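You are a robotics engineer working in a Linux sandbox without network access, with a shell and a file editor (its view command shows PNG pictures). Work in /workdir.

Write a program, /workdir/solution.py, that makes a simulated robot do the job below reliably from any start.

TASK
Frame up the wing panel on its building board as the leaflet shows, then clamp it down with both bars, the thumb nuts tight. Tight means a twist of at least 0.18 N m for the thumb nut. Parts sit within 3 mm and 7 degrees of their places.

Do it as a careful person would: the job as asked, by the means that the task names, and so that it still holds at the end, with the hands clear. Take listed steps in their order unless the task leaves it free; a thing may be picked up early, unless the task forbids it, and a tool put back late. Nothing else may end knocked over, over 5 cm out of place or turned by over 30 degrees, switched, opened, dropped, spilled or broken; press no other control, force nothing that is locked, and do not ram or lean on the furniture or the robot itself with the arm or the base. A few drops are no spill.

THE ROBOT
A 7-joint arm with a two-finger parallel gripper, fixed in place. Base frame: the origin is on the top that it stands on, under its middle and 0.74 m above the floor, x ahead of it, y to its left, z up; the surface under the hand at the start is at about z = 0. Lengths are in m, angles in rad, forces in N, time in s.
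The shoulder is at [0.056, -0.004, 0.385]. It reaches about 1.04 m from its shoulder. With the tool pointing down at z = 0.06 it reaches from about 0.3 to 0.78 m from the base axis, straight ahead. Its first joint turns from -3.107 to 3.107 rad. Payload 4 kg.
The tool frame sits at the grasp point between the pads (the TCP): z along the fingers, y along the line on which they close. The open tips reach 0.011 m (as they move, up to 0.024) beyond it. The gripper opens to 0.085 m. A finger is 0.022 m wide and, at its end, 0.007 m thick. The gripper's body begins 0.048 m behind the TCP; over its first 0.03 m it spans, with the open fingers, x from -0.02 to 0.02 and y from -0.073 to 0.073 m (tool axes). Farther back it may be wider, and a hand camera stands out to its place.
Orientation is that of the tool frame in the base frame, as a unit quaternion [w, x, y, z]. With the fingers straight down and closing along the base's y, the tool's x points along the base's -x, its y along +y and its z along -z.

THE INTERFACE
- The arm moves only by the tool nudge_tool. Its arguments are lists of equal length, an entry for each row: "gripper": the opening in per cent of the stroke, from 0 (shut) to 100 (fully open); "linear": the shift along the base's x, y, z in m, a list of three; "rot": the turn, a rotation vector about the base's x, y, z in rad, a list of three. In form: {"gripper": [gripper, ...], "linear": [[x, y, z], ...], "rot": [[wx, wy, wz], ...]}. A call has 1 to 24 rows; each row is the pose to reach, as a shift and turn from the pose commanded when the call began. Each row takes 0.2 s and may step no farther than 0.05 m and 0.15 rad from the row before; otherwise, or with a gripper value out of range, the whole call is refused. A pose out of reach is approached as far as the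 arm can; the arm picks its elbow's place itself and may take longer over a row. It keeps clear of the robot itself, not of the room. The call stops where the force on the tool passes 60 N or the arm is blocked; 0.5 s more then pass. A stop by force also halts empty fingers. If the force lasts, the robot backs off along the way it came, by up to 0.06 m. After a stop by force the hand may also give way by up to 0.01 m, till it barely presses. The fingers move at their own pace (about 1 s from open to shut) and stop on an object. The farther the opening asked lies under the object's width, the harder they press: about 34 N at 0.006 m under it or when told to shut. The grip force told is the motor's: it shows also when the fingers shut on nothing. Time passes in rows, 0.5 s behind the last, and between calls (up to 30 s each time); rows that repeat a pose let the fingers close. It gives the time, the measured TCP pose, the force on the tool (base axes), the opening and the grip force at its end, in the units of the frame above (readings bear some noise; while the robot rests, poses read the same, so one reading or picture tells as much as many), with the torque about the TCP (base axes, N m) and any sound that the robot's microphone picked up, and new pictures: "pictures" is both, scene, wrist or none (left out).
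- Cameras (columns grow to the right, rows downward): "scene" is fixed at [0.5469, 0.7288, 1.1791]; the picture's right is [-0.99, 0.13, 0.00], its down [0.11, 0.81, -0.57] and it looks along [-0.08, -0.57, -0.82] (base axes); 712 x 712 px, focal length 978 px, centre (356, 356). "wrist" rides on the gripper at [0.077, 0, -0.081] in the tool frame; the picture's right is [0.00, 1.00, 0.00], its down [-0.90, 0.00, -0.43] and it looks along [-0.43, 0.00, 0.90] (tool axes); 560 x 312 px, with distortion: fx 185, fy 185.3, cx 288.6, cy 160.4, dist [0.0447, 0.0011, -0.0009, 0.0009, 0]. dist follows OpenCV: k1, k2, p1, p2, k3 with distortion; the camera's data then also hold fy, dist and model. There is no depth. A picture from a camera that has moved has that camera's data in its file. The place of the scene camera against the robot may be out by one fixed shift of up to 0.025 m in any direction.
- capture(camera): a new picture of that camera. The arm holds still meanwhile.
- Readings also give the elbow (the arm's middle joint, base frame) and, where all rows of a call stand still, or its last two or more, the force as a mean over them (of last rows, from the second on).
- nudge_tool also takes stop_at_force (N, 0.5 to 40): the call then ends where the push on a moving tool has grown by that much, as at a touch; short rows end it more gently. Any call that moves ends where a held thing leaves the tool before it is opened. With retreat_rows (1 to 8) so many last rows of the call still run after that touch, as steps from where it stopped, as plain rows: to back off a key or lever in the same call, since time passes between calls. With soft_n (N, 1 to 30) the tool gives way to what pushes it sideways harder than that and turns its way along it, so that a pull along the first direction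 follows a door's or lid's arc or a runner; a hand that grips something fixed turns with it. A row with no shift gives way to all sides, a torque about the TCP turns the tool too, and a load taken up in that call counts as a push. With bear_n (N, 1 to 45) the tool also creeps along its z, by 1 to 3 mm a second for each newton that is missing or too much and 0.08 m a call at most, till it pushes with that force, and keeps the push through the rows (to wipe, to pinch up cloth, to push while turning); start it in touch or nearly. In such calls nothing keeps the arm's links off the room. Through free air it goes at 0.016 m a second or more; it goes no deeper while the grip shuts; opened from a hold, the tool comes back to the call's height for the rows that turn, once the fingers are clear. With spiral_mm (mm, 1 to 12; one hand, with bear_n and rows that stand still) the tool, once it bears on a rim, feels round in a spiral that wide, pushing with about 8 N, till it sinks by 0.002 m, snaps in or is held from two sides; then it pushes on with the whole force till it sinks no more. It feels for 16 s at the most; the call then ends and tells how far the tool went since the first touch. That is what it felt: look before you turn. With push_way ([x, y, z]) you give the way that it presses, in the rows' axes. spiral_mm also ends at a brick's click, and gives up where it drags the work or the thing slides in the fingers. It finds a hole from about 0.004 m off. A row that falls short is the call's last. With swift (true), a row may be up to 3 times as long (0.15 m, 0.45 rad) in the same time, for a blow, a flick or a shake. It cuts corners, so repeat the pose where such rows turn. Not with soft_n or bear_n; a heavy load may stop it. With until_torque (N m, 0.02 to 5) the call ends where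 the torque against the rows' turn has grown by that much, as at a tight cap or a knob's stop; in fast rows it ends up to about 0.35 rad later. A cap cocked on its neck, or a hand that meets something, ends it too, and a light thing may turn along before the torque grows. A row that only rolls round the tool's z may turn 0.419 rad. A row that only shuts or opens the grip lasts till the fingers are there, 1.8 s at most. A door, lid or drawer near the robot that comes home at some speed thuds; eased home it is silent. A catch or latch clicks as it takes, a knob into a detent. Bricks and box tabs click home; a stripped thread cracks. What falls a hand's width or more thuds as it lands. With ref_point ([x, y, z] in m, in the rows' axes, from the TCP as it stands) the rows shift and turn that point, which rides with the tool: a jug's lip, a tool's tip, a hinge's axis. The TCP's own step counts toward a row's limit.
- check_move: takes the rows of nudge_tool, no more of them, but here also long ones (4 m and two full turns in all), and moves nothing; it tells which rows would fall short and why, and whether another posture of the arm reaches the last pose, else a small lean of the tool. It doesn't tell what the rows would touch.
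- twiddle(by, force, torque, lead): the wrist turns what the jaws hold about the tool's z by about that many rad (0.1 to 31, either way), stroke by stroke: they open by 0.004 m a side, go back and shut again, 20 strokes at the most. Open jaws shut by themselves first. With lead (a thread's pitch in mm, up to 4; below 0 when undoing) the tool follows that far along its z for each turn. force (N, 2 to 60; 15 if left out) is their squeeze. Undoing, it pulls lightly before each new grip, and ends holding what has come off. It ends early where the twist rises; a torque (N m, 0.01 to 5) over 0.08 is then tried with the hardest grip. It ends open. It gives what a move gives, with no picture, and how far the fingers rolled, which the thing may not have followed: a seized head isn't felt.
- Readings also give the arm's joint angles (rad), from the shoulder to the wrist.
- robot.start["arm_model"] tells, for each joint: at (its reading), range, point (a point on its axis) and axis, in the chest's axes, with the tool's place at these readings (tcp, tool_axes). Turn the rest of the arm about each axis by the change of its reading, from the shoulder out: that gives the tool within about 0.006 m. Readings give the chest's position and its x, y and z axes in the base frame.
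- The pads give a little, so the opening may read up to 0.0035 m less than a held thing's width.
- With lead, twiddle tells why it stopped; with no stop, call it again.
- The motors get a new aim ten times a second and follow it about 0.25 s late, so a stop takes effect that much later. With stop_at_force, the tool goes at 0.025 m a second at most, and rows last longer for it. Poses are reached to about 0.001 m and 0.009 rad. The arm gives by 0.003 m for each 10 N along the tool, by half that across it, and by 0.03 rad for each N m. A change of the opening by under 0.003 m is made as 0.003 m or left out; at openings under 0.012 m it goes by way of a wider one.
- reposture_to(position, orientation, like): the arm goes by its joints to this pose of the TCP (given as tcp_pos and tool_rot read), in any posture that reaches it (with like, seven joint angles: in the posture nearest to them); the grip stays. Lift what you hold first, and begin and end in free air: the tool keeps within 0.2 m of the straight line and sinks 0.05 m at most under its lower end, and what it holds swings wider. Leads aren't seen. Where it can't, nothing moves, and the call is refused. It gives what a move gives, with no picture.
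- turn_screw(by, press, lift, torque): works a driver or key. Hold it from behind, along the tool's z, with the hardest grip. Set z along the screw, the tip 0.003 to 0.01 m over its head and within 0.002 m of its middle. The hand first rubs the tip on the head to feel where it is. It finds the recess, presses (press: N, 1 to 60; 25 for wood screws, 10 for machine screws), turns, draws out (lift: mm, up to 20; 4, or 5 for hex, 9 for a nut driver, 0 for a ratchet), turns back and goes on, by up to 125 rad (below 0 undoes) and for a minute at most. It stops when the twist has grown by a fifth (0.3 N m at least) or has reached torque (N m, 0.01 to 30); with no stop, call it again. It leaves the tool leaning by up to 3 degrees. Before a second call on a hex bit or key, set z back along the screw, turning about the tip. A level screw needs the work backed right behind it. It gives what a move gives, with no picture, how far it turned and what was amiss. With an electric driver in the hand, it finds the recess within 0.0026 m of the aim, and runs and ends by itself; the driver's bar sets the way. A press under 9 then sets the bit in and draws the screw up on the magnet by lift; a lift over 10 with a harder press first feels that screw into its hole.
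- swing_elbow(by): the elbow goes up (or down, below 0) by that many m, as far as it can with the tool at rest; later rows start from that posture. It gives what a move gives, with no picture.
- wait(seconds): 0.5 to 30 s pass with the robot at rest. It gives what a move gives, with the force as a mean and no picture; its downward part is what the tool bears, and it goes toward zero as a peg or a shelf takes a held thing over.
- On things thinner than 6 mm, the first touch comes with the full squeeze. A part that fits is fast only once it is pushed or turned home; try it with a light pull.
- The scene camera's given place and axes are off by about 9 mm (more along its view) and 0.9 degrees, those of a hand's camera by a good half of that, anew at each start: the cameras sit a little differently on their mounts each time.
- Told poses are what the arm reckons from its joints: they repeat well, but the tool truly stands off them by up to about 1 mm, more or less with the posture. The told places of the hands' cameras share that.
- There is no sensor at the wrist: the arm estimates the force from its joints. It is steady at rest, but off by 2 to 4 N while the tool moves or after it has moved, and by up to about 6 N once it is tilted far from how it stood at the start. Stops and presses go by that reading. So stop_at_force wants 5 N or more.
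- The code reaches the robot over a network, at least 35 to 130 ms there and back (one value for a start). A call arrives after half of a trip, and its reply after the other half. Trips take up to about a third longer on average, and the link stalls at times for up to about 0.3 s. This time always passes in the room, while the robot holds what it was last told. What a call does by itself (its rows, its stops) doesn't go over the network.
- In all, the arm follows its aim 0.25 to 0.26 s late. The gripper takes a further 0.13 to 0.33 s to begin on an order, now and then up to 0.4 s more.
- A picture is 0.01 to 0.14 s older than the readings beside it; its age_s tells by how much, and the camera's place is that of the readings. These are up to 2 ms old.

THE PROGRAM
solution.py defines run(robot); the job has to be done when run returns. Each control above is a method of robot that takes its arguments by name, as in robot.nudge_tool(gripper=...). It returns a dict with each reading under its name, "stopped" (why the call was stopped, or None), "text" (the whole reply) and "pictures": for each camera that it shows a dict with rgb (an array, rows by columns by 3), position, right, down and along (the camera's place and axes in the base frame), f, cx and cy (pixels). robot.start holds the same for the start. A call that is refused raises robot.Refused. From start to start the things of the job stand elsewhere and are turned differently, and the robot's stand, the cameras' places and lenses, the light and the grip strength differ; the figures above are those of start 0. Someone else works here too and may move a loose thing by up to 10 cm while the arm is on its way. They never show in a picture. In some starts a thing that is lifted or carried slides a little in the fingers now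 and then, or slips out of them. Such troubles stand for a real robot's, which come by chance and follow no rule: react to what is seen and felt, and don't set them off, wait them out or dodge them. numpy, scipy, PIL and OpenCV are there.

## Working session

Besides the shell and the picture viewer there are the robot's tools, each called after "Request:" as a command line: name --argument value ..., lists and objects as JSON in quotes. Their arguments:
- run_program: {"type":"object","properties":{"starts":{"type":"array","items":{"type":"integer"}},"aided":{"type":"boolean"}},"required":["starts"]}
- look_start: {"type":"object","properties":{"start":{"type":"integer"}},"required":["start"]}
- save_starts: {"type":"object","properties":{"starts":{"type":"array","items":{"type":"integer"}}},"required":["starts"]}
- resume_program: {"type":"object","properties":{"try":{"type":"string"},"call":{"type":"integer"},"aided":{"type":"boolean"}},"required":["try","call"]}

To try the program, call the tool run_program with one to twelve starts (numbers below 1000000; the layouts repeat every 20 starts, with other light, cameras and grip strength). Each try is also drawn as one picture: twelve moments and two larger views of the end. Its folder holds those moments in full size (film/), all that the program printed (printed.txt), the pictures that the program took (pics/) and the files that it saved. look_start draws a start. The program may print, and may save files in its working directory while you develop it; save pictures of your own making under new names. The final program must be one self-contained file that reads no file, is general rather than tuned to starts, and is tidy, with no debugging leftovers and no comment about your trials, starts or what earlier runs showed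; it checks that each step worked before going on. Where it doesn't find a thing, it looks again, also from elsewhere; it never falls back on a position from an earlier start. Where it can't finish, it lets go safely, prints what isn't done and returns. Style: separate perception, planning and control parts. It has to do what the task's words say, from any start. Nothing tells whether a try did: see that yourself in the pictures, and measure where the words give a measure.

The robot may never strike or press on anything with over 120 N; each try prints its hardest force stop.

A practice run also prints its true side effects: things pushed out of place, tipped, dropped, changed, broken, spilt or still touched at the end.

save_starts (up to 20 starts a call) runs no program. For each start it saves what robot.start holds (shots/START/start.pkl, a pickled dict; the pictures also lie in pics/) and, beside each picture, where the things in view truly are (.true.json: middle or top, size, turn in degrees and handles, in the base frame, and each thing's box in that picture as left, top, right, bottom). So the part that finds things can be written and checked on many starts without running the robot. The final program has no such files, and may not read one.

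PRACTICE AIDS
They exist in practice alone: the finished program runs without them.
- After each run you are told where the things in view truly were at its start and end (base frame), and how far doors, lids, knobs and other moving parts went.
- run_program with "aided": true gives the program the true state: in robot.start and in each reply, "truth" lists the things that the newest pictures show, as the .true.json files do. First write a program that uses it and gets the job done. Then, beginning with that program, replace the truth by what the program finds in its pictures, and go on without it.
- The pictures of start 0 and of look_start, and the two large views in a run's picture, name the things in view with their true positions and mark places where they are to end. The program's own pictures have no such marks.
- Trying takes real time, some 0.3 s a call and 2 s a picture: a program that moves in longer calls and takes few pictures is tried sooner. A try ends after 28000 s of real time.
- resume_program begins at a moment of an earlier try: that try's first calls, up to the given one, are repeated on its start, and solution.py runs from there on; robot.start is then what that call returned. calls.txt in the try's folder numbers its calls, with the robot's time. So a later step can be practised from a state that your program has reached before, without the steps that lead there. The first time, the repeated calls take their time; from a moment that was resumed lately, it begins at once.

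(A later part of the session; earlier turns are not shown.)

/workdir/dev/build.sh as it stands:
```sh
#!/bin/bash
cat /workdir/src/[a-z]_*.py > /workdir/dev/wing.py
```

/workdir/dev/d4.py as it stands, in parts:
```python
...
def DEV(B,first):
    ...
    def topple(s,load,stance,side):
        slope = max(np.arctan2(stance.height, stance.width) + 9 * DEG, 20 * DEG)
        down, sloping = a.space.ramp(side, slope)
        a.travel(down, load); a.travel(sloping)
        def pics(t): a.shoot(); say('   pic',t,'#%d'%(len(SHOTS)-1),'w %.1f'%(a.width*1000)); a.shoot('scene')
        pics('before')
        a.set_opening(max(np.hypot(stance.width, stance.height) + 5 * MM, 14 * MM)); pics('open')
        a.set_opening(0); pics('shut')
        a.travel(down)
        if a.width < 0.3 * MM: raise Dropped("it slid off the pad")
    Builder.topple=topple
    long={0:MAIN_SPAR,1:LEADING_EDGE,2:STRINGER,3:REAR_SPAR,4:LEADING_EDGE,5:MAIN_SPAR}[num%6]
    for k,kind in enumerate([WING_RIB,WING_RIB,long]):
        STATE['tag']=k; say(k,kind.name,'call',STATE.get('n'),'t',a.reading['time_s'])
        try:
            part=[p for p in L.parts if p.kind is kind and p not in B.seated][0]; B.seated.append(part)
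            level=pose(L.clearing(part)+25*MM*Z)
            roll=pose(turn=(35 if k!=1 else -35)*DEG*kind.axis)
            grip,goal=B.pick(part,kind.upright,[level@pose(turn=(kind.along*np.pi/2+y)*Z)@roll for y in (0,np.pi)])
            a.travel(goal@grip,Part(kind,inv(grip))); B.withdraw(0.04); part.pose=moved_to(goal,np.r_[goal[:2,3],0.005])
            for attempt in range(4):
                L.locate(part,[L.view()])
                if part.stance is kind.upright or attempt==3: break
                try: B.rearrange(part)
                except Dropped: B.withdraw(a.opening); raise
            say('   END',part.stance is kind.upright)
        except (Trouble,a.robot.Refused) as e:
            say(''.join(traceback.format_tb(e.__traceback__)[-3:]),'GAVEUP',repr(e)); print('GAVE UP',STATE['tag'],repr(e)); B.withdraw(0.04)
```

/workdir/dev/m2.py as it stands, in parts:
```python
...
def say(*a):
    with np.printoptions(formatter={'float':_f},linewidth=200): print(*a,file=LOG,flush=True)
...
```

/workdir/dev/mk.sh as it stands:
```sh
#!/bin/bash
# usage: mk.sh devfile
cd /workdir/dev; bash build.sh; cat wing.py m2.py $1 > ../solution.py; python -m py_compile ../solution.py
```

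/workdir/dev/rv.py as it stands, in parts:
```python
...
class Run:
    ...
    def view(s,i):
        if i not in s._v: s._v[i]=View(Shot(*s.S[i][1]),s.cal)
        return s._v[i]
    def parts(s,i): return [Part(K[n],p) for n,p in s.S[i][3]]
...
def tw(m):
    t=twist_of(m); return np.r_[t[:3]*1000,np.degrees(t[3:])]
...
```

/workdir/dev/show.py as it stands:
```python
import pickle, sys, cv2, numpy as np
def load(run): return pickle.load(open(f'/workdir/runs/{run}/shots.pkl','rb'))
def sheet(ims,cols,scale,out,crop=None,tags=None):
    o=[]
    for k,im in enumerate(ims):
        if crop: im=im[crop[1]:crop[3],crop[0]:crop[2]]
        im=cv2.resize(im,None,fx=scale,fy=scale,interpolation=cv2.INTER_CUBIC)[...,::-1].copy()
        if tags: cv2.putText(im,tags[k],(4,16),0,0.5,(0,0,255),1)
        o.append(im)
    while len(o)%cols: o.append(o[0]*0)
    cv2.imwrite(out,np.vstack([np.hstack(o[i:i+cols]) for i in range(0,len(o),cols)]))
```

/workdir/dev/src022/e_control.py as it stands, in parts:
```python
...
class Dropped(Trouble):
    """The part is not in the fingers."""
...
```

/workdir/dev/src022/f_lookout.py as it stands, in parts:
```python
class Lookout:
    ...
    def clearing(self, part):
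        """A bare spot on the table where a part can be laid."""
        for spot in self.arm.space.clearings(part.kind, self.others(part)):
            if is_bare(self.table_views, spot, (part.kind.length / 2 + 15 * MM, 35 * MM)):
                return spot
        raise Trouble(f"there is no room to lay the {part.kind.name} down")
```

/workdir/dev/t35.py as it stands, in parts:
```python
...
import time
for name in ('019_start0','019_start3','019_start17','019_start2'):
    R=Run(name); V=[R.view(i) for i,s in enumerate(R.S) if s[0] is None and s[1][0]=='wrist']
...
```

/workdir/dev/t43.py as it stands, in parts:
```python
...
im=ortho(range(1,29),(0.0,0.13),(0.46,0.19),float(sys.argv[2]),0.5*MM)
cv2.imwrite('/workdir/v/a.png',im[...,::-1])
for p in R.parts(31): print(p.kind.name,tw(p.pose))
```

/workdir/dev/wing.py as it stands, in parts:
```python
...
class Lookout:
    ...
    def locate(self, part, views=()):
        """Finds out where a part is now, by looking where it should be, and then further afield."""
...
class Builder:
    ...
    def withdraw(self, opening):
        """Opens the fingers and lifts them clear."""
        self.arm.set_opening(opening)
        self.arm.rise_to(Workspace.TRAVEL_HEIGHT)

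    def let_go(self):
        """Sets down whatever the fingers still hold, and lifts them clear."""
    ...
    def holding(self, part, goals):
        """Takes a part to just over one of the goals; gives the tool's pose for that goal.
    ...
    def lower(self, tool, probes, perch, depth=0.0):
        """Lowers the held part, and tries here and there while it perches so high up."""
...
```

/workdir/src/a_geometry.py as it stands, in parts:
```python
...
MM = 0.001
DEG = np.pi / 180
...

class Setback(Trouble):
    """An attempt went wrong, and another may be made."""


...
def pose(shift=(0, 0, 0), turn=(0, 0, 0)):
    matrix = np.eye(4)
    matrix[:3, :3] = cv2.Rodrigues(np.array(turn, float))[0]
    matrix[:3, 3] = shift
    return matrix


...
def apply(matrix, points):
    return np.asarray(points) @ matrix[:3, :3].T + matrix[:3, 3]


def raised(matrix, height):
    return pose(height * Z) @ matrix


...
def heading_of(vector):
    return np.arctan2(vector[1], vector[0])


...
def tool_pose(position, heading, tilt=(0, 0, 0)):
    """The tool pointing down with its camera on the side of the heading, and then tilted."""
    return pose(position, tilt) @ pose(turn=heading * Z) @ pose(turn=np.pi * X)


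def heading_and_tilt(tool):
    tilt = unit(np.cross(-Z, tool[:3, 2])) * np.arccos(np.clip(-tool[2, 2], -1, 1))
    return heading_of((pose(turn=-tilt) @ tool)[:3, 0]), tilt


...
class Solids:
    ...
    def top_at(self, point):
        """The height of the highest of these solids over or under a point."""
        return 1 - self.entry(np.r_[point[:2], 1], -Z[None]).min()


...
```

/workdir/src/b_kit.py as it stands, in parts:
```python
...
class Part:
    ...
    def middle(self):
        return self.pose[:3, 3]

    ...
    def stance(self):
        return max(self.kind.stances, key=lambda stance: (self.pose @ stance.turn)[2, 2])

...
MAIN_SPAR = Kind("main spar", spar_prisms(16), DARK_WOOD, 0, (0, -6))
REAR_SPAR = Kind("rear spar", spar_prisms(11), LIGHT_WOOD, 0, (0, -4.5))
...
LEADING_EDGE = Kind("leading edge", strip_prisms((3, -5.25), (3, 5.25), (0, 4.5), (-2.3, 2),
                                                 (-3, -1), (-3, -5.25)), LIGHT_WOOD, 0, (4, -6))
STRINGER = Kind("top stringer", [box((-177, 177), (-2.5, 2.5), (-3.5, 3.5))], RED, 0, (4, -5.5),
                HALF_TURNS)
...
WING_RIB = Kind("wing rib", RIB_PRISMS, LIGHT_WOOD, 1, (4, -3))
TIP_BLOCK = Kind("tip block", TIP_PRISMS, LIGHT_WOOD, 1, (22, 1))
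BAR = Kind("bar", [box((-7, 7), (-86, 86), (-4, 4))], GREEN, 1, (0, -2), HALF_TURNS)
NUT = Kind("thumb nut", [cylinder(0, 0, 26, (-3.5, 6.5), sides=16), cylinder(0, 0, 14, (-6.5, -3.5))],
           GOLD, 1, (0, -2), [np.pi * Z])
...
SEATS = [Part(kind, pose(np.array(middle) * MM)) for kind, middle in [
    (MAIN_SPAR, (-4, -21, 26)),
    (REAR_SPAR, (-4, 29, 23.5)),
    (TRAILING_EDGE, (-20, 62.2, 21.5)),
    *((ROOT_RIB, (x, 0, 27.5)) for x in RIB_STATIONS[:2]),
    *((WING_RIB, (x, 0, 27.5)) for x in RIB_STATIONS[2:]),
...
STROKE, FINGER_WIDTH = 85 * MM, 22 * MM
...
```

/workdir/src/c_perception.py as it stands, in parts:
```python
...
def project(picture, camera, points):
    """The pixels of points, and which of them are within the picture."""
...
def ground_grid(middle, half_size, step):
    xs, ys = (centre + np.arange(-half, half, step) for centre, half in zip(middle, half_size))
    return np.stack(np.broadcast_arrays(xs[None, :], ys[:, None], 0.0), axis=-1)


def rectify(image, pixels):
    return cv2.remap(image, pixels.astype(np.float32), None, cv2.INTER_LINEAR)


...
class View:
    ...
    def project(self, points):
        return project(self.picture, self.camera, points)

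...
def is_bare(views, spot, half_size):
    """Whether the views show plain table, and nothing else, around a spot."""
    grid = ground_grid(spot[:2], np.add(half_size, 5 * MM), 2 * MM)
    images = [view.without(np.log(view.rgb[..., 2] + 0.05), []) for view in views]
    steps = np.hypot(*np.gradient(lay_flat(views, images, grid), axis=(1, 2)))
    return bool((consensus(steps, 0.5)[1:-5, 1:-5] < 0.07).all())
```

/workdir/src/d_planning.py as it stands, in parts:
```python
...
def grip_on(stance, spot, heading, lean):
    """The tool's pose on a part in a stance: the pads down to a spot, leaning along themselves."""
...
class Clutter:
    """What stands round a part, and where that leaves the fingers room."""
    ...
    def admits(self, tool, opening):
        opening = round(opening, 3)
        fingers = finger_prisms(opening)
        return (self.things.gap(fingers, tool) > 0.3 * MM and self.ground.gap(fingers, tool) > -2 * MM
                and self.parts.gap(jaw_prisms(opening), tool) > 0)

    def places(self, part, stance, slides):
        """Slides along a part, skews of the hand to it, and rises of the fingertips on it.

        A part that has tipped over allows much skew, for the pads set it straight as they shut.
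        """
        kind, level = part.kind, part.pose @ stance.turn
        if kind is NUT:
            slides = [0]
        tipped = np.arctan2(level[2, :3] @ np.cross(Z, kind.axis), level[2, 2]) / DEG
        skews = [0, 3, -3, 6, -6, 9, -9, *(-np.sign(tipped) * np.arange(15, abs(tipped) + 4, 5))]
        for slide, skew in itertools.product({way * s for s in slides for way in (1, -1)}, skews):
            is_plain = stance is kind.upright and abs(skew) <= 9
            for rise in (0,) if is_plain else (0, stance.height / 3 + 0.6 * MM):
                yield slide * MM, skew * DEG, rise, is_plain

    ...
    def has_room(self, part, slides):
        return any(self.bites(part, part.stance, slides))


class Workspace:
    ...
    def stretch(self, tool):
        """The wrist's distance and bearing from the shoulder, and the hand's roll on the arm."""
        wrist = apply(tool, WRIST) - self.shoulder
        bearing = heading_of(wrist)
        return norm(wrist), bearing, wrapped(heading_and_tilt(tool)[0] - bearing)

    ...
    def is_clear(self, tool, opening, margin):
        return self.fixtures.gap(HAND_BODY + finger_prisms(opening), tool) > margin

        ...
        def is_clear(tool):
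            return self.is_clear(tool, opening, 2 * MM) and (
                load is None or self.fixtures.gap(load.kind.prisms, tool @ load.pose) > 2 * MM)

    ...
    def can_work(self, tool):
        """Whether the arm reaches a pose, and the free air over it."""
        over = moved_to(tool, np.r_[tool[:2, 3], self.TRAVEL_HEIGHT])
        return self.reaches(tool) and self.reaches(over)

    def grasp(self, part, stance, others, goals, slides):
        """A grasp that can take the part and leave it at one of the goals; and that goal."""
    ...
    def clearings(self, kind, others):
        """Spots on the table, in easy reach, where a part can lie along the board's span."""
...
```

```bash
cd /workdir/src; sed -i 's/(-3, -1), (-3, -5.25))/(-3, -0.5), (-3, -5.25))/' b_kit.py; cd ../dev; bash build.sh; cat > t32.py <<'E'
from rv import *
import time,sys
for name in '023_0 023_1 023_2 023_3 022_4 022_5 022_6 022_7 022_8 019_9 023_10 023_11 022_12 022_13 019_14 022_15 022_16 019_17 019_18 022_19'.split():
    R=Run(name.replace('_','_start')); first=next(i for i,x in enumerate(R.S) if x[3]); P=R.parts(first); seated=[]
    out=[]; t=time.time()
    TV=[R.view(i) for i in range(first) if R.S[i][1][0]=='wrist'][1:]
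    cl=[]
    for kind in (MAIN_SPAR,WING_RIB):
        sp=(s for s in R.space.clearings(kind,P) if is_bare(TV,s,(kind.length/2+15*MM,35*MM)))
        f=list(itertools.islice(sp,4)); cl.append('%d %s'%(len(f),f[0][:2]*1000 if f else ''))
    t1=time.time()-t; t=time.time()
    for i,seat in enumerate(SEATS):
        p=min((q for q in P if q.kind is seat.kind and q not in seated),key=lambda q:norm(q.middle-seat.middle))
        goals=[seat.pose@t_ for t_ in p.kind.symmetries]
        if p.kind is TIP_BLOCK: goals=[raised(seat.pose,0.0065)]
        if p.kind is NUT: goals=[raised(seat.pose,0.0065)@pose(turn=a*Z) for a in np.arange(0,360,30)*DEG]
        try:
            g,goal=R.space.grasp(p,p.kind.upright,[q for q in P if q is not p],goals,Clutter.NEAR_SLIDES)
            out.append('%.0f'%(np.degrees(norm(heading_and_tilt(g.pick)[1])))+('c%.0f'%g.bite.cost if g.bite.cost else ''))
        except NoGrasp: out.append('%d:NONE'%i)
        p.pose=seat.pose; seated.append(p)
    print(name,' '.join(out),'%.1fs'%(time.time()-t),'|',*cl,'%.1fs'%t1,flush=True)
E
python t32.py
```

```text
023_0 0 0 6c36 0 0 0 0 3 0 0 0 3 5 0 0 3 0 0 0 47c54 4.0s | 2 [-120. -135.] 4 [440. 180.] 0.9s
023_1 0 0 0 0 0 0 0 3 0 0 0 3 5 0 0 3 0 0 0 22 1.7s | 2 [-120. -135.] 4 [440. 180.] 0.7s
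023_2 0 0 3c18 0 0 0 0 0 0 0 3 2 3 0 0 0 5 10 18:NONE 5 1.5s | 4 [-120. -135.] 4 [-120. -170.] 0.4s
023_3 2 0 3c18 0 0 0 0 3 0 3 8 10 10 5 0 5 0 8 15 0 1.6s | 0  4 [-260. -135.] 0.5s
022_4 0 0 0 0 0 0 0 3 0 0 0 3 5 0 0 3 0 0 0 0 1.5s | 3 [-120. -135.] 4 [440. 180.] 0.7s
022_5 0 0 0 0 0 0 0 0 3 3 0 0 0 0 0 0 0 0 0 0 1.6s | 4 [-120. -135.] 4 [-155. -135.] 0.4s
022_6 0 0 0 0 0 0 0 0 0 0 3 3 2 0 0 0 5 8 0 2 1.8s | 4 [-120. -170.] 4 [-120. -170.] 0.3s
022_7 2 0 3c18 0 0 0 0 3 0 3 8 10 10 5 0 5 0 7 0 0 1.8s | 0  4 [440. 145.] 0.5s
022_8 2 0 0 0 0 0 0 3 0 3 8 10 10 5 0 5 0 8 23 2 2.0s | 0  4 [440. 145.] 0.5s
019_9 0 0 0 0 0 0 0 3 3 3 3 0 5 0 0 3 0 0 2 0 1.7s | 4 [-120. -135.] 4 [-190. -170.] 0.5s
023_10 0 0 3c18 0 0 0 0 0 0 0 3 0 2 0 0 0 5 10 0 0 1.8s | 4 [-120. -170.] 4 [-120. -170.] 0.3s
023_11 0 0 0 0 0 0 0 3 3 3 3 0 5 0 0 3 0 0 0 0 1.6s | 4 [-120. -135.] 4 [-190. -170.] 0.6s
022_12 0 0 0 0 0 0 0 0 3 3 0 0 3 0 0 0 0 0 0 0 1.7s | 4 [-120. -135.] 4 [-155. -135.] 0.5s
022_13 7 0 0 0 0 0 0 0 0 5 5 8 7 10 0 3 0 5 0 0 1.7s | 0  4 [440. 110.] 0.8s
019_14 0 0 0 0 0 0 0 0 0 0 3 0 2 0 0 0 5 7 0 0 1.6s | 4 [-120. -135.] 4 [-120. -170.] 0.5s
022_15 0 0 0 0 0 0 0 3 0 0 0 2 5 0 0 3 0 0 0 0 1.7s | 3 [-120. -135.] 4 [440. 180.] 0.8s
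022_16 2 0 0 0 0 0 0 3 0 3 8 10 10 5 0 5 0 8 0 0 1.8s | 0  4 [-260. -135.] 0.6s
019_17 0 0 0 0 0 0 0 0 0 5 25 21c36 0 0 0 17 0 0 33 25 1.9s | 4 [  55. -135.] 4 [  55. -135.] 0.4s
019_18 0 0 0 0 0 0 0 3 0 0 0 3 5 0 0 3 0 0 23 0 1.8s | 2 [-120. -135.] 4 [440. 180.] 0.8s
022_19 0 0 3c18 0 0 0 0 3 0 0 0 2 5 0 0 3 0 0 0 0 1.5s | 3 [-120. -135.] 4 [440. 180.] 0.8s
```

```bash
cd /workdir/dev; cat > t45.py <<'E'
from rv import *
R=Run('023_start2'); first=next(i for i,x in enumerate(R.S) if x[3]); P=R.parts(first)
print([tw(p.pose) for p in P if p.kind is NUT],R.space.leaflet,R.space.shoulder)
R2=Run('019_start2'); print([tw(p.pose) for p in R2.parts(next(i for i,x in enumerate(R2.S) if x[3])) if p.kind is NUT],R2.space.leaflet)
ims=[]
for name in ('023_start3','022_start13','022_start8'):
    R=Run(name); first=next(i for i,x in enumerate(R.S) if x[3]); P=R.parts(first)
    print(name,R.space.shoulder*1000,[s[:2]*1000 for s in R.space.clearings(MAIN_SPAR,P)][:12])
    v=R.view(first-1) if R.S[first-1][1][0]=='scene' else next(R.view(i) for i in range(5,first) if R.S[i][1][0]=='scene')
    grid=ground_grid((0,0),(0.75,0.42),0.0022); px,w=v.project(grid); im=rectify(v.picture['rgb'],px)[::-1].copy()
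    for x in range(-700,701,100): c=int((x*MM+.75)/.0022); cv2.putText(im,str(x),(c-10,10),0,0.35,(255,0,0)); cv2.line(im,(c,12),(c,20),(255,0,0))
    for y in range(-400,401,50): r=len(im)-int((y*MM+.42)/.0022); cv2.putText(im,str(y),(0,r+3),0,0.35,(255,0,0))
    ims.append(im)
sheet(ims,2,1.3,'/workdir/v/a.png')
E
python t45.py; grep -A3 "^18 \|^19 " ../runs/019_start2/log.txt | cut -c1-120
```

```text
[array([412.01,   5.15,   6.22,   0.  ,  -0.  ,   1.94]), array([151.17, 112.19,   6.76,  -0.  ,  -0.  ,  85.7 ])] (np.float64(0.28), np.float64(0.21200000000000038)) [ 0.33 -0.22  0.38]
[array([151.13, 112.22,   6.66,  -0.  ,  -0.  , -88.  ]), array([412.06,   5.09,   6.43,   0.  ,  -0.  ,  -0.94])] (np.float64(0.28), np.float64(0.2160000000000004))
023_start3 [ 169.96 -201.68  384.54] [array([-295., -170.]), array([-295., -135.]), array([-330., -170.]), array([-330., -135.]), array([-365., -170.]), array([-365., -135.]), array([475., -65.]), array([-400., -170.]), array([-400., -135.]), array([ 475., -100.]), array([440., -65.]), array([ 440., -100.])]
022_start13 [ 127.53 -219.12  384.4 ] [array([-330., -170.]), array([-330., -135.]), array([-295., -135.]), array([-295., -170.]), array([-365., -170.]), array([-365., -135.]), array([-260., -135.]), array([-260., -170.]), array([-400., -170.]), array([-400., -135.]), array([-225., -135.]), array([ 475., -135.])]
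022_start8 [ 169.87 -201.85  384.41] [array([-295., -170.]), array([-295., -135.]), array([-330., -170.]), array([-330., -135.]), array([-365., -170.]), array([-365., -135.]), array([475., -65.]), array([-400., -170.]), array([-400., -135.]), array([ 475., -100.]), array([440., -65.]), array([ 440., -100.])]
18 thumb nut call 469 t 645.2
   grasp [151.1 112.2 6.7] [0.0 -0.0 21.7 92.0 -0.0 -0.0 37.0]
   fit pick #139 0.62 15 [0.6 -0.3 0.0 -0.0 -0.0 -0.0] 
   settled [-0.8 0.0 -0.2 0.1 -0.1 0.1]
--
19 thumb nut call 512 t 890.6
   grasp [412.1 5.1 6.4] [0.4 1.6 22.5 74.1 -4.8 1.4 37.0]
   fit pick #144 0.87 33 [-0.1 -0.4 -0.0 -0.0 0.0 -0.1] 
   settled [0.3 -0.5 0.1 0.1 0.1 0.1]
```

View /workdir/v/a.png

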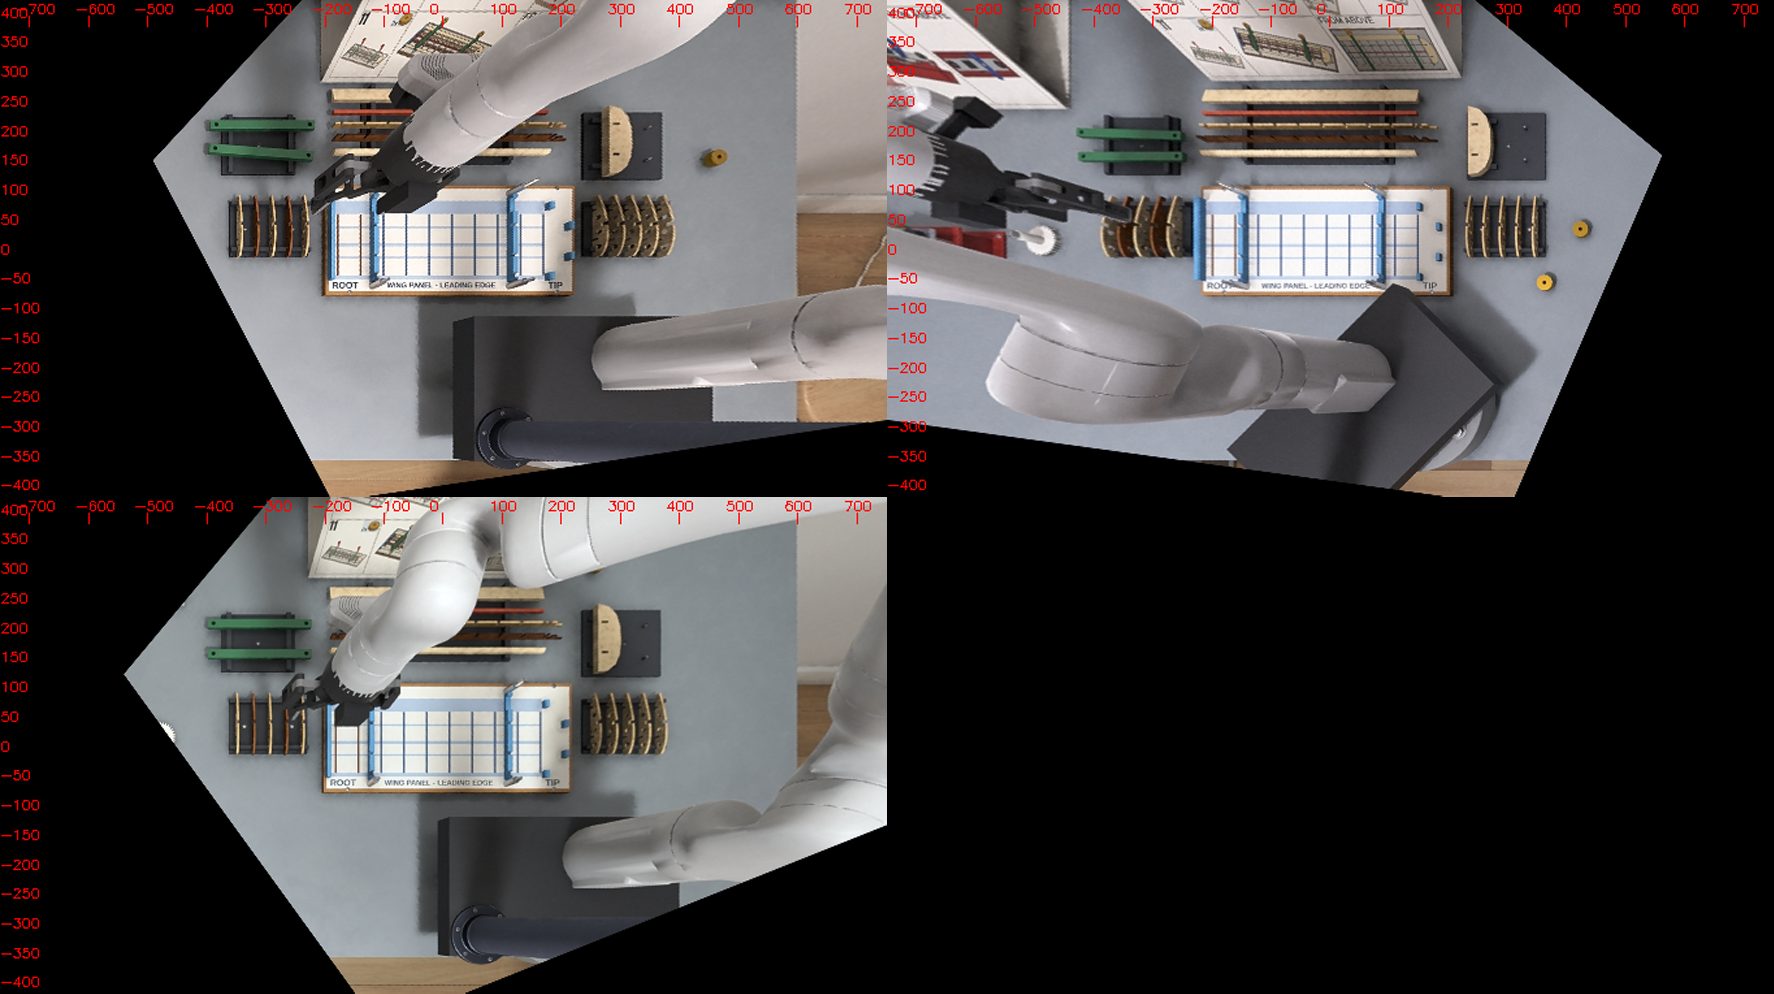

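```bash
cd /workdir/src; cat > ../dev/ed.py <<'E'
def sub(f,a,b):
    f='/workdir/src/'+f if '/' not in f else f
    s=open(f).read(); assert s.count(a)==1,(f,a,s.count(a)); open(f,'w').write(s.replace(a,b))
def between(f,a,b,new):
    f='/workdir/src/'+f if '/' not in f else f
    s=open(f).read(); i=s.index(a); j=s.index(b,i) if b else len(s); open(f,'w').write(s[:i]+new+s[j:])
E
cd ../dev; python - <<'E'
from ed import *
between('d_planning.py','# A place for the pads on a part','# grip is the','''# A place for the pads on a part: the frame that the hand is square to, the fingertips' spot and the
# hand's heading in it, the width to span, the opening to come with, and how awkward the place is.
Bite = namedtuple("Bite", "frame spot heading width opening cost")
''')
between('d_planning.py','    def places(','    def has_room(','''    @staticmethod
    def places(part, stance, slides):
        """The hand's headings on a part, slides along it, skews to it, and rises on it.

        A part that has tipped over allows much skew, for the pads set it straight as they shut.
        """
        kind, level = part.kind, part.pose @ stance.turn
        is_round = kind is NUT and stance.width > stance.height
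        headings = heading_of(kind.axis) + np.arange(0, 180, 15 if is_round else 180) * DEG
        slides = [0] if kind is NUT else sorted({way * s for s in slides for way in (1, -1)})
        tipped = np.arctan2(level[2, :3] @ np.cross(Z, kind.axis), level[2, 2]) / DEG
        skews = [0] if is_round else [0, 3, -3, 6, -6, 9, -9]
        skews += list(-np.sign(tipped) * np.arange(15, abs(tipped) + 4, 5))
        for heading, slide, skew in itertools.product(headings, slides, skews):
            is_plain = stance is kind.upright and abs(skew) <= 9
            for rise in (0,) if is_plain else (0, stance.height / 3 + 0.6 * MM):
                yield heading, slide * MM, skew * DEG, rise, is_plain

    def bites(self, part, stance, slides):
        """The places where the pads have room to take a part by the sides it has in a stance."""
        kind, level = part.kind, part.pose @ stance.turn
        points = apply(inv(stance.turn), kind.points)
        favourite = (0, 0, 24, -24)[part.balks % 4] * MM
        for heading, slide, skew, rise, is_plain in self.places(part, stance, slides):
            frame, spot = level @ pose(turn=skew * kind.axis), stance.hold + slide * kind.axis
            if abs(spot @ kind.axis) > kind.length / 2 - 6 * MM:
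                continue
            width = stance.width
            if not is_plain:
                section = points[np.abs((points - spot) @ kind.axis) < FINGER_WIDTH / 2, kind.across]
                spot[kind.across] = (section.min() + section.max()) / 2
                spot[2] += rise - np.ptp(section) / 2 * abs(np.sin(skew))
                width = np.ptp(section) * np.cos(skew) + stance.height * abs(np.sin(skew))
            point = apply(frame, spot)
            spot[2] += max(self.ground.top_at(point) - MM - point[2], 0)
            tool = frame @ grip_on(stance, spot, heading, 0)
            if self.admits(tool, width + self.SPARES[-1]):
                spare = next(spare for spare in self.SPARES if self.admits(tool, width + spare))
                cost = (abs(slide - favourite) + 3 * rise) / MM + 6 * min(abs(skew) / DEG, 12)
                yield Bite(frame, spot, heading, width, width + spare, cost)

''')
between('d_planning.py','    def grasp(','            grip = grip_on(stance, bite.spot','''    def grasp(self, part, stance, others, goals, slides):
        """A grasp that can take the part and leave it at one of the goals; and that goal."""
        kind, clutter, level = part.kind, Clutter(self.racks, others), part.pose @ stance.turn

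        def suits(tool, opening):
            return (self.can_work(tool) and self.is_clear(tool, round(opening, 3), 3 * MM)
                    and clutter.admits(tool, opening))

        options = []
        for bite in clutter.bites(part, stance, slides) if level[2, 2] > np.cos(50 * DEG) else ():
            for heading in (bite.heading, bite.heading + np.pi):
                roll = self.stretch(bite.frame @ tool_pose(bite.spot, heading))[2]
                options += [(bite.cost + 4 * abs(roll) + abs(lean), bite, heading, lean)
                            for lean in np.arange(-50, 51, 2.5)]
        for _, bite, heading, lean in sorted(options, key=lambda option: option[0]):
''')
E
bash build.sh; python t32.py | cut -c1-75 | sed -n '1,4p;18,20p'
python - <<'E'
s=open('/workdir/dev/d4.py').read()
s=s.replace("Dropped(","Setback(").replace("except Dropped: B.withdraw(a.opening); raise","except Setback: B.let_go()")
s=s.replace("[WING_RIB,WING_RIB,long]","[long,WING_RIB,WING_RIB]").replace("L.clearing(part)","L.clearings(part)[0]")
s=s.replace("(35 if k!=1 else -35)","(35 if (k+num//6)%2 else -35)").replace("range(4)","range(5)").replace("attempt==3","attempt==4")
s=s.replace("{0:MAIN_SPAR,1:LEADING_EDGE,2:STRINGER,3:REAR_SPAR,4:LEADING_EDGE,5:MAIN_SPAR}[num%6]","{0:STRINGER,1:LEADING_EDGE,2:STRINGER,3:REAR_SPAR,4:TIP_BLOCK,5:BAR}[num%6]")
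s=s.replace("roll=pose(turn=(35","roll=pose(turn=(35").replace("*DEG*kind.axis)","*DEG*kind.axis*{STRINGER:1.9,TIP_BLOCK:2,BAR:2}.get(kind,1))").replace("+25*MM*Z)","+{STRINGER:45,TIP_BLOCK:60,BAR:55}.get(kind,25)*MM*Z)")
s=s.replace("B.withdraw(0.04); part.pose","B.withdraw(kind.width+0.025); part.pose")
s=s.replace("            say('   END',part.stance is kind.upright)","""            say('   END',part.stance is kind.upright)
            if part.stance is kind.upright:
                with B.holding(part,[home@t for t in kind.symmetries]) as tool: B.lower(tool,itertools.cycle(B.PROBES),0.0035,0.001)
                L.locate(part); say('   HOME',tw(inv(home)@part.pose))""").replace("B.seated.append(part)","B.seated.append(part); home=part.pose")
open('/workdir/dev/d4.py','w').write(s)
E
bash mk.sh d4.py; cat d4.py | tail -22
```

```text
023_0 0 0 6c36 0 0 0 0 3 0 0 0 3 5 0 0 3 0 0 0 19:NONE 2.3s | 2 [-120. -135
023_1 0 0 0 0 0 0 0 3 0 0 0 3 5 0 0 3 0 0 0 22 2.1s | 2 [-120. -135.] 4 [44
023_2 0 0 3c18 0 0 0 0 0 0 0 3 2 3 0 0 0 5 10 0 5 2.0s | 4 [-120. -135.] 4 
023_3 2 0 3c18 0 0 0 0 3 0 3 8 10 10 5 0 5 0 8 15 0 2.2s | 0  4 [-260. -135
019_17 0 0 0 0 0 0 0 0 0 5 25 21c36 0 0 0 17 0 0 33 25 2.0s | 4 [  55. -135
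019_18 0 0 0 0 0 0 0 3 0 0 0 3 5 0 0 3 0 0 23 0 1.9s | 2 [-120. -135.] 4 [4
022_19 0 0 3c18 0 0 0 0 3 0 0 0 2 5 0 0 3 0 0 0 0 1.7s | 3 [-120. -135.] 4 
        if a.width < 0.3 * MM: raise Setback("it slid off the pad")
    Builder.topple=topple
    long={0:STRINGER,1:LEADING_EDGE,2:STRINGER,3:REAR_SPAR,4:TIP_BLOCK,5:BAR}[num%6]
    for k,kind in enumerate([long,WING_RIB,WING_RIB]):
        STATE['tag']=k; say(k,kind.name,'call',STATE.get('n'),'t',a.reading['time_s'])
        try:
            part=[p for p in L.parts if p.kind is kind and p not in B.seated][0]; B.seated.append(part); home=part.pose
            level=pose(L.clearings(part)[0]+{STRINGER:45,TIP_BLOCK:60,BAR:55}.get(kind,25)*MM*Z)
            roll=pose(turn=(35 if (k+num//6)%2 else -35)*DEG*kind.axis*{STRINGER:1.9,TIP_BLOCK:2,BAR:2}.get(kind,1))
            grip,goal=B.pick(part,kind.upright,[level@pose(turn=(kind.along*np.pi/2+y)*Z)@roll for y in (0,np.pi)])
            a.travel(goal@grip,Part(kind,inv(grip))); B.withdraw(kind.width+0.025); part.pose=moved_to(goal,np.r_[goal[:2,3],0.005])
            for attempt in range(5):
                L.locate(part,[L.view()])
                if part.stance is kind.upright or attempt==4: break
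                try: B.rearrange(part)
                except Setback: B.let_go()
            say('   END',part.stance is kind.upright)
            if part.stance is kind.upright:
                with B.holding(part,[home@t for t in kind.symmetries]) as tool: B.lower(tool,itertools.cycle(B.PROBES),0.0035,0.001)
                L.locate(part); say('   HOME',tw(inv(home)@part.pose))
        except (Trouble,a.robot.Refused) as e:
            say(''.join(traceback.format_tb(e.__traceback__)[-3:]),'GAVEUP',repr(e)); print('GAVE UP',STATE['tag'],repr(e)); B.withdraw(0.04)
```

```bash
cd /workdir/dev; python - <<'E'
from ed import *
sub('d_planning.py','''        skews = [0] if is_round else [0, 3, -3, 6, -6, 9, -9]
        skews += list(-np.sign(tipped) * np.arange(15, abs(tipped) + 4, 5))
''','''        skews = [0, 3, -3, 6, -6, 9, -9, *(-np.sign(tipped) * np.arange(15, abs(tipped) + 4, 5))]
''')
E
bash build.sh; for r in 012 013 015 016 018; do echo $r; grep -v settled ../runs/${r}_start0/log.txt | tail -12 | cut -c1-140; done 2>/dev/null | tail -50; python - <<'E'
from rv import *
for name in ('023_start0','019_start0'):
    R=Run(name); first=next(i for i,x in enumerate(R.S) if x[3]); P=R.parts(first)
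    print([tw(p.pose) for p in P if p.kind is NUT],R.space.leaflet,R.space.shoulder)
    p=max((p for p in P if p.kind is NUT),key=lambda p:p.middle[1])
    goals=[raised(SEATS[19].pose,0.0065)@pose(turn=a*Z) for a in np.arange(0,360,30)*DEG]
    g,goal=R.space.grasp(p,NUT.upright,[q for q in P if q is not p],goals,(0,)); print(tw(g.pick),np.degrees(heading_and_tilt(g.pick)[0]),np.degrees(heading_and_tilt(g.pick)[1]),R.space.stretch(g.pick),g.bite[1:])
E
```

```text
012
013
015
    i=SEATS.index(seat); STATE['tag']=i; dump(B,'state%d.pkl'%i); say(i,seat.kind.name,'call',STATE.get('n'),'t',s.arm.reading['time_s']); f
                                                                                                                                           ~
  File "solution.py", line 1298, in install
    self.bring(part, seat)
    ~~~~~~~~~~^^^^^^^^^^^^
  File "solution.py", line 1357, in bring
    grip, goal = self.pick(part, goals)
                 ~~~~~~~~~^^^^^^^^^^^^^
  File "solution.py", line 1321, in pick
    raise Trouble(f"the {kind.name} cannot be taken from where it lies")
<run_path>.Trouble: the trailing edge cannot be taken from where it lies

016
    i=SEATS.index(seat); STATE['tag']=i; dump(B,'state%d.pkl'%i); say(i,seat.kind.name,'call',STATE.get('n'),'t',s.arm.reading['time_s']); f
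                                                                                                                                           ~
  File "solution.py", line 1327, in install
    self.bring(part, seat)
    ~~~~~~~~~~^^^^^^^^^^^^
  File "solution.py", line 1386, in bring
    grip, goal = self.pick(part, goals)
                 ~~~~~~~~~^^^^^^^^^^^^^
  File "solution.py", line 1350, in pick
    raise Trouble(f"the {kind.name} cannot be taken from where it lies")
<run_path>.Trouble: the trailing edge cannot be taken from where it lies

018
    return [View(shot, self.arm.calibration) for shot in self.shots_of(looks)]
                                                         ~~~~~~~~~~~~~^^^^^^^
  File "solution.py", line 1194, in shots_of
    self.arm.travel(goal)
    ~~~~~~~~~~~~~~~^^^^^^
  File "solution.py", line 1117, in travel
    self.follow(self.space.route(self.tool, goal, self.opening, self.joints[-1]), settle=1)
    ~~~~~~~~~~~^^^^^^^^^^^^^^^^^^^^^^^^^^^^^^^^^^^^^^^^^^^^^^^^^^^^^^^^^^^^^^^^^^^^^^^^^^^^
  File "solution.py", line 1105, in follow
    raise FellShort("the arm fell short of its aim")
<run_path>.FellShort: the arm fell short of its aim

[array([341.42, 177.69,  11.72,  -0.  ,   0.  ,  -3.32]), array([278.6 , 392.21,   6.07,  -0.  ,   0.  , -88.1 ])] (np.float64(0.274), np.float64(0.19600000000000037)) [ 0.23 -0.22  0.38]
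[ 278.99  380.68   28.01  -97.96 -101.26  -42.09] 91.89657410740848 [46.47  1.54 -0.  ] (np.float64(0.40643744172987034), np.float64(1.4156888209157292), np.float64(0.18820896856151803)) (array([ 0.,  0., -0.]), np.float64(3.141592653589793), np.float64(0.025500417290483992), np.float64(0.03650041729048399), 54.0)
[array([278.61, 392.12,   6.01,   0.  ,  -0.  , -88.96]), array([341.51, 177.63,  11.79,  -0.  ,   0.  ,  -2.21])] (np.float64(0.274), np.float64(0.19600000000000037)) [ 0.23 -0.22  0.38]
[ 278.81  381.46   28.22  -99.14 -100.96  -42.08] 91.04388882435147 [45.99  0.84 -0.  ] (np.float64(0.40763501125048235), np.float64(1.4259540084353137), np.float64(0.16306161536928876)) (array([ 0.,  0., -0.]), np.float64(3.141592653589793), np.float64(0.025500417290483992), np.float64(0.03650041729048399), 36.0)
```

```bash
cd /workdir; ls; ls dev | head -100; wc -l src/*.py; cat dev/mk.sh dev/build.sh
```

```text
__pycache__
dev
pics
runs
shots
solution.py
src
start0
tri.py
v
__pycache__
an.py
ba1.py
base.py
build.sh
cal.py
cal004.pkl
cal006.pkl
d1.py
d2.py
d3.py
d4.py
e1.py
e2.py
e3.py
e4.py
e5.py
e6.py
e7.py
ed.py
ev.py
geo.py
kin.py
lib1.py
m1.py
m2.py
mk.sh
planfit.py
rv.py
scenecams.pkl
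scn.pkl
scn.py
show.py
src019
src022
st.sh
sv.py
t1.py
t10.py
t11.py
t12.py
t13.py
t14.py
t15.py
t2.py
t20.py
t21.py
t22.py
t23.py
t24.py
t25.py
t26.py
t3.py
t30.py
t31.py
t32.py
t33.py
t34.py
t35.py
t36.py
t37.py
t38.py
t39.py
t4.py
t40.py
t41.py
t42.py
t43.py
t44.py
t45.py
t5.py
t6.py
t7.py
t8.py
t9.py
vw.py
wing.py
  180 src/a_geometry.py
  234 src/b_kit.py
  556 src/c_perception.py
  321 src/d_planning.py
  140 src/e_control.py
  172 src/f_lookout.py
  262 src/g_builder.py
 1865 total
#!/bin/bash
# usage: mk.sh devfile
cd /workdir/dev; bash build.sh; cat wing.py m2.py $1 > ../solution.py; python -m py_compile ../solution.py
#!/bin/bash
cat /workdir/src/[a-z]_*.py > /workdir/dev/wing.py
```

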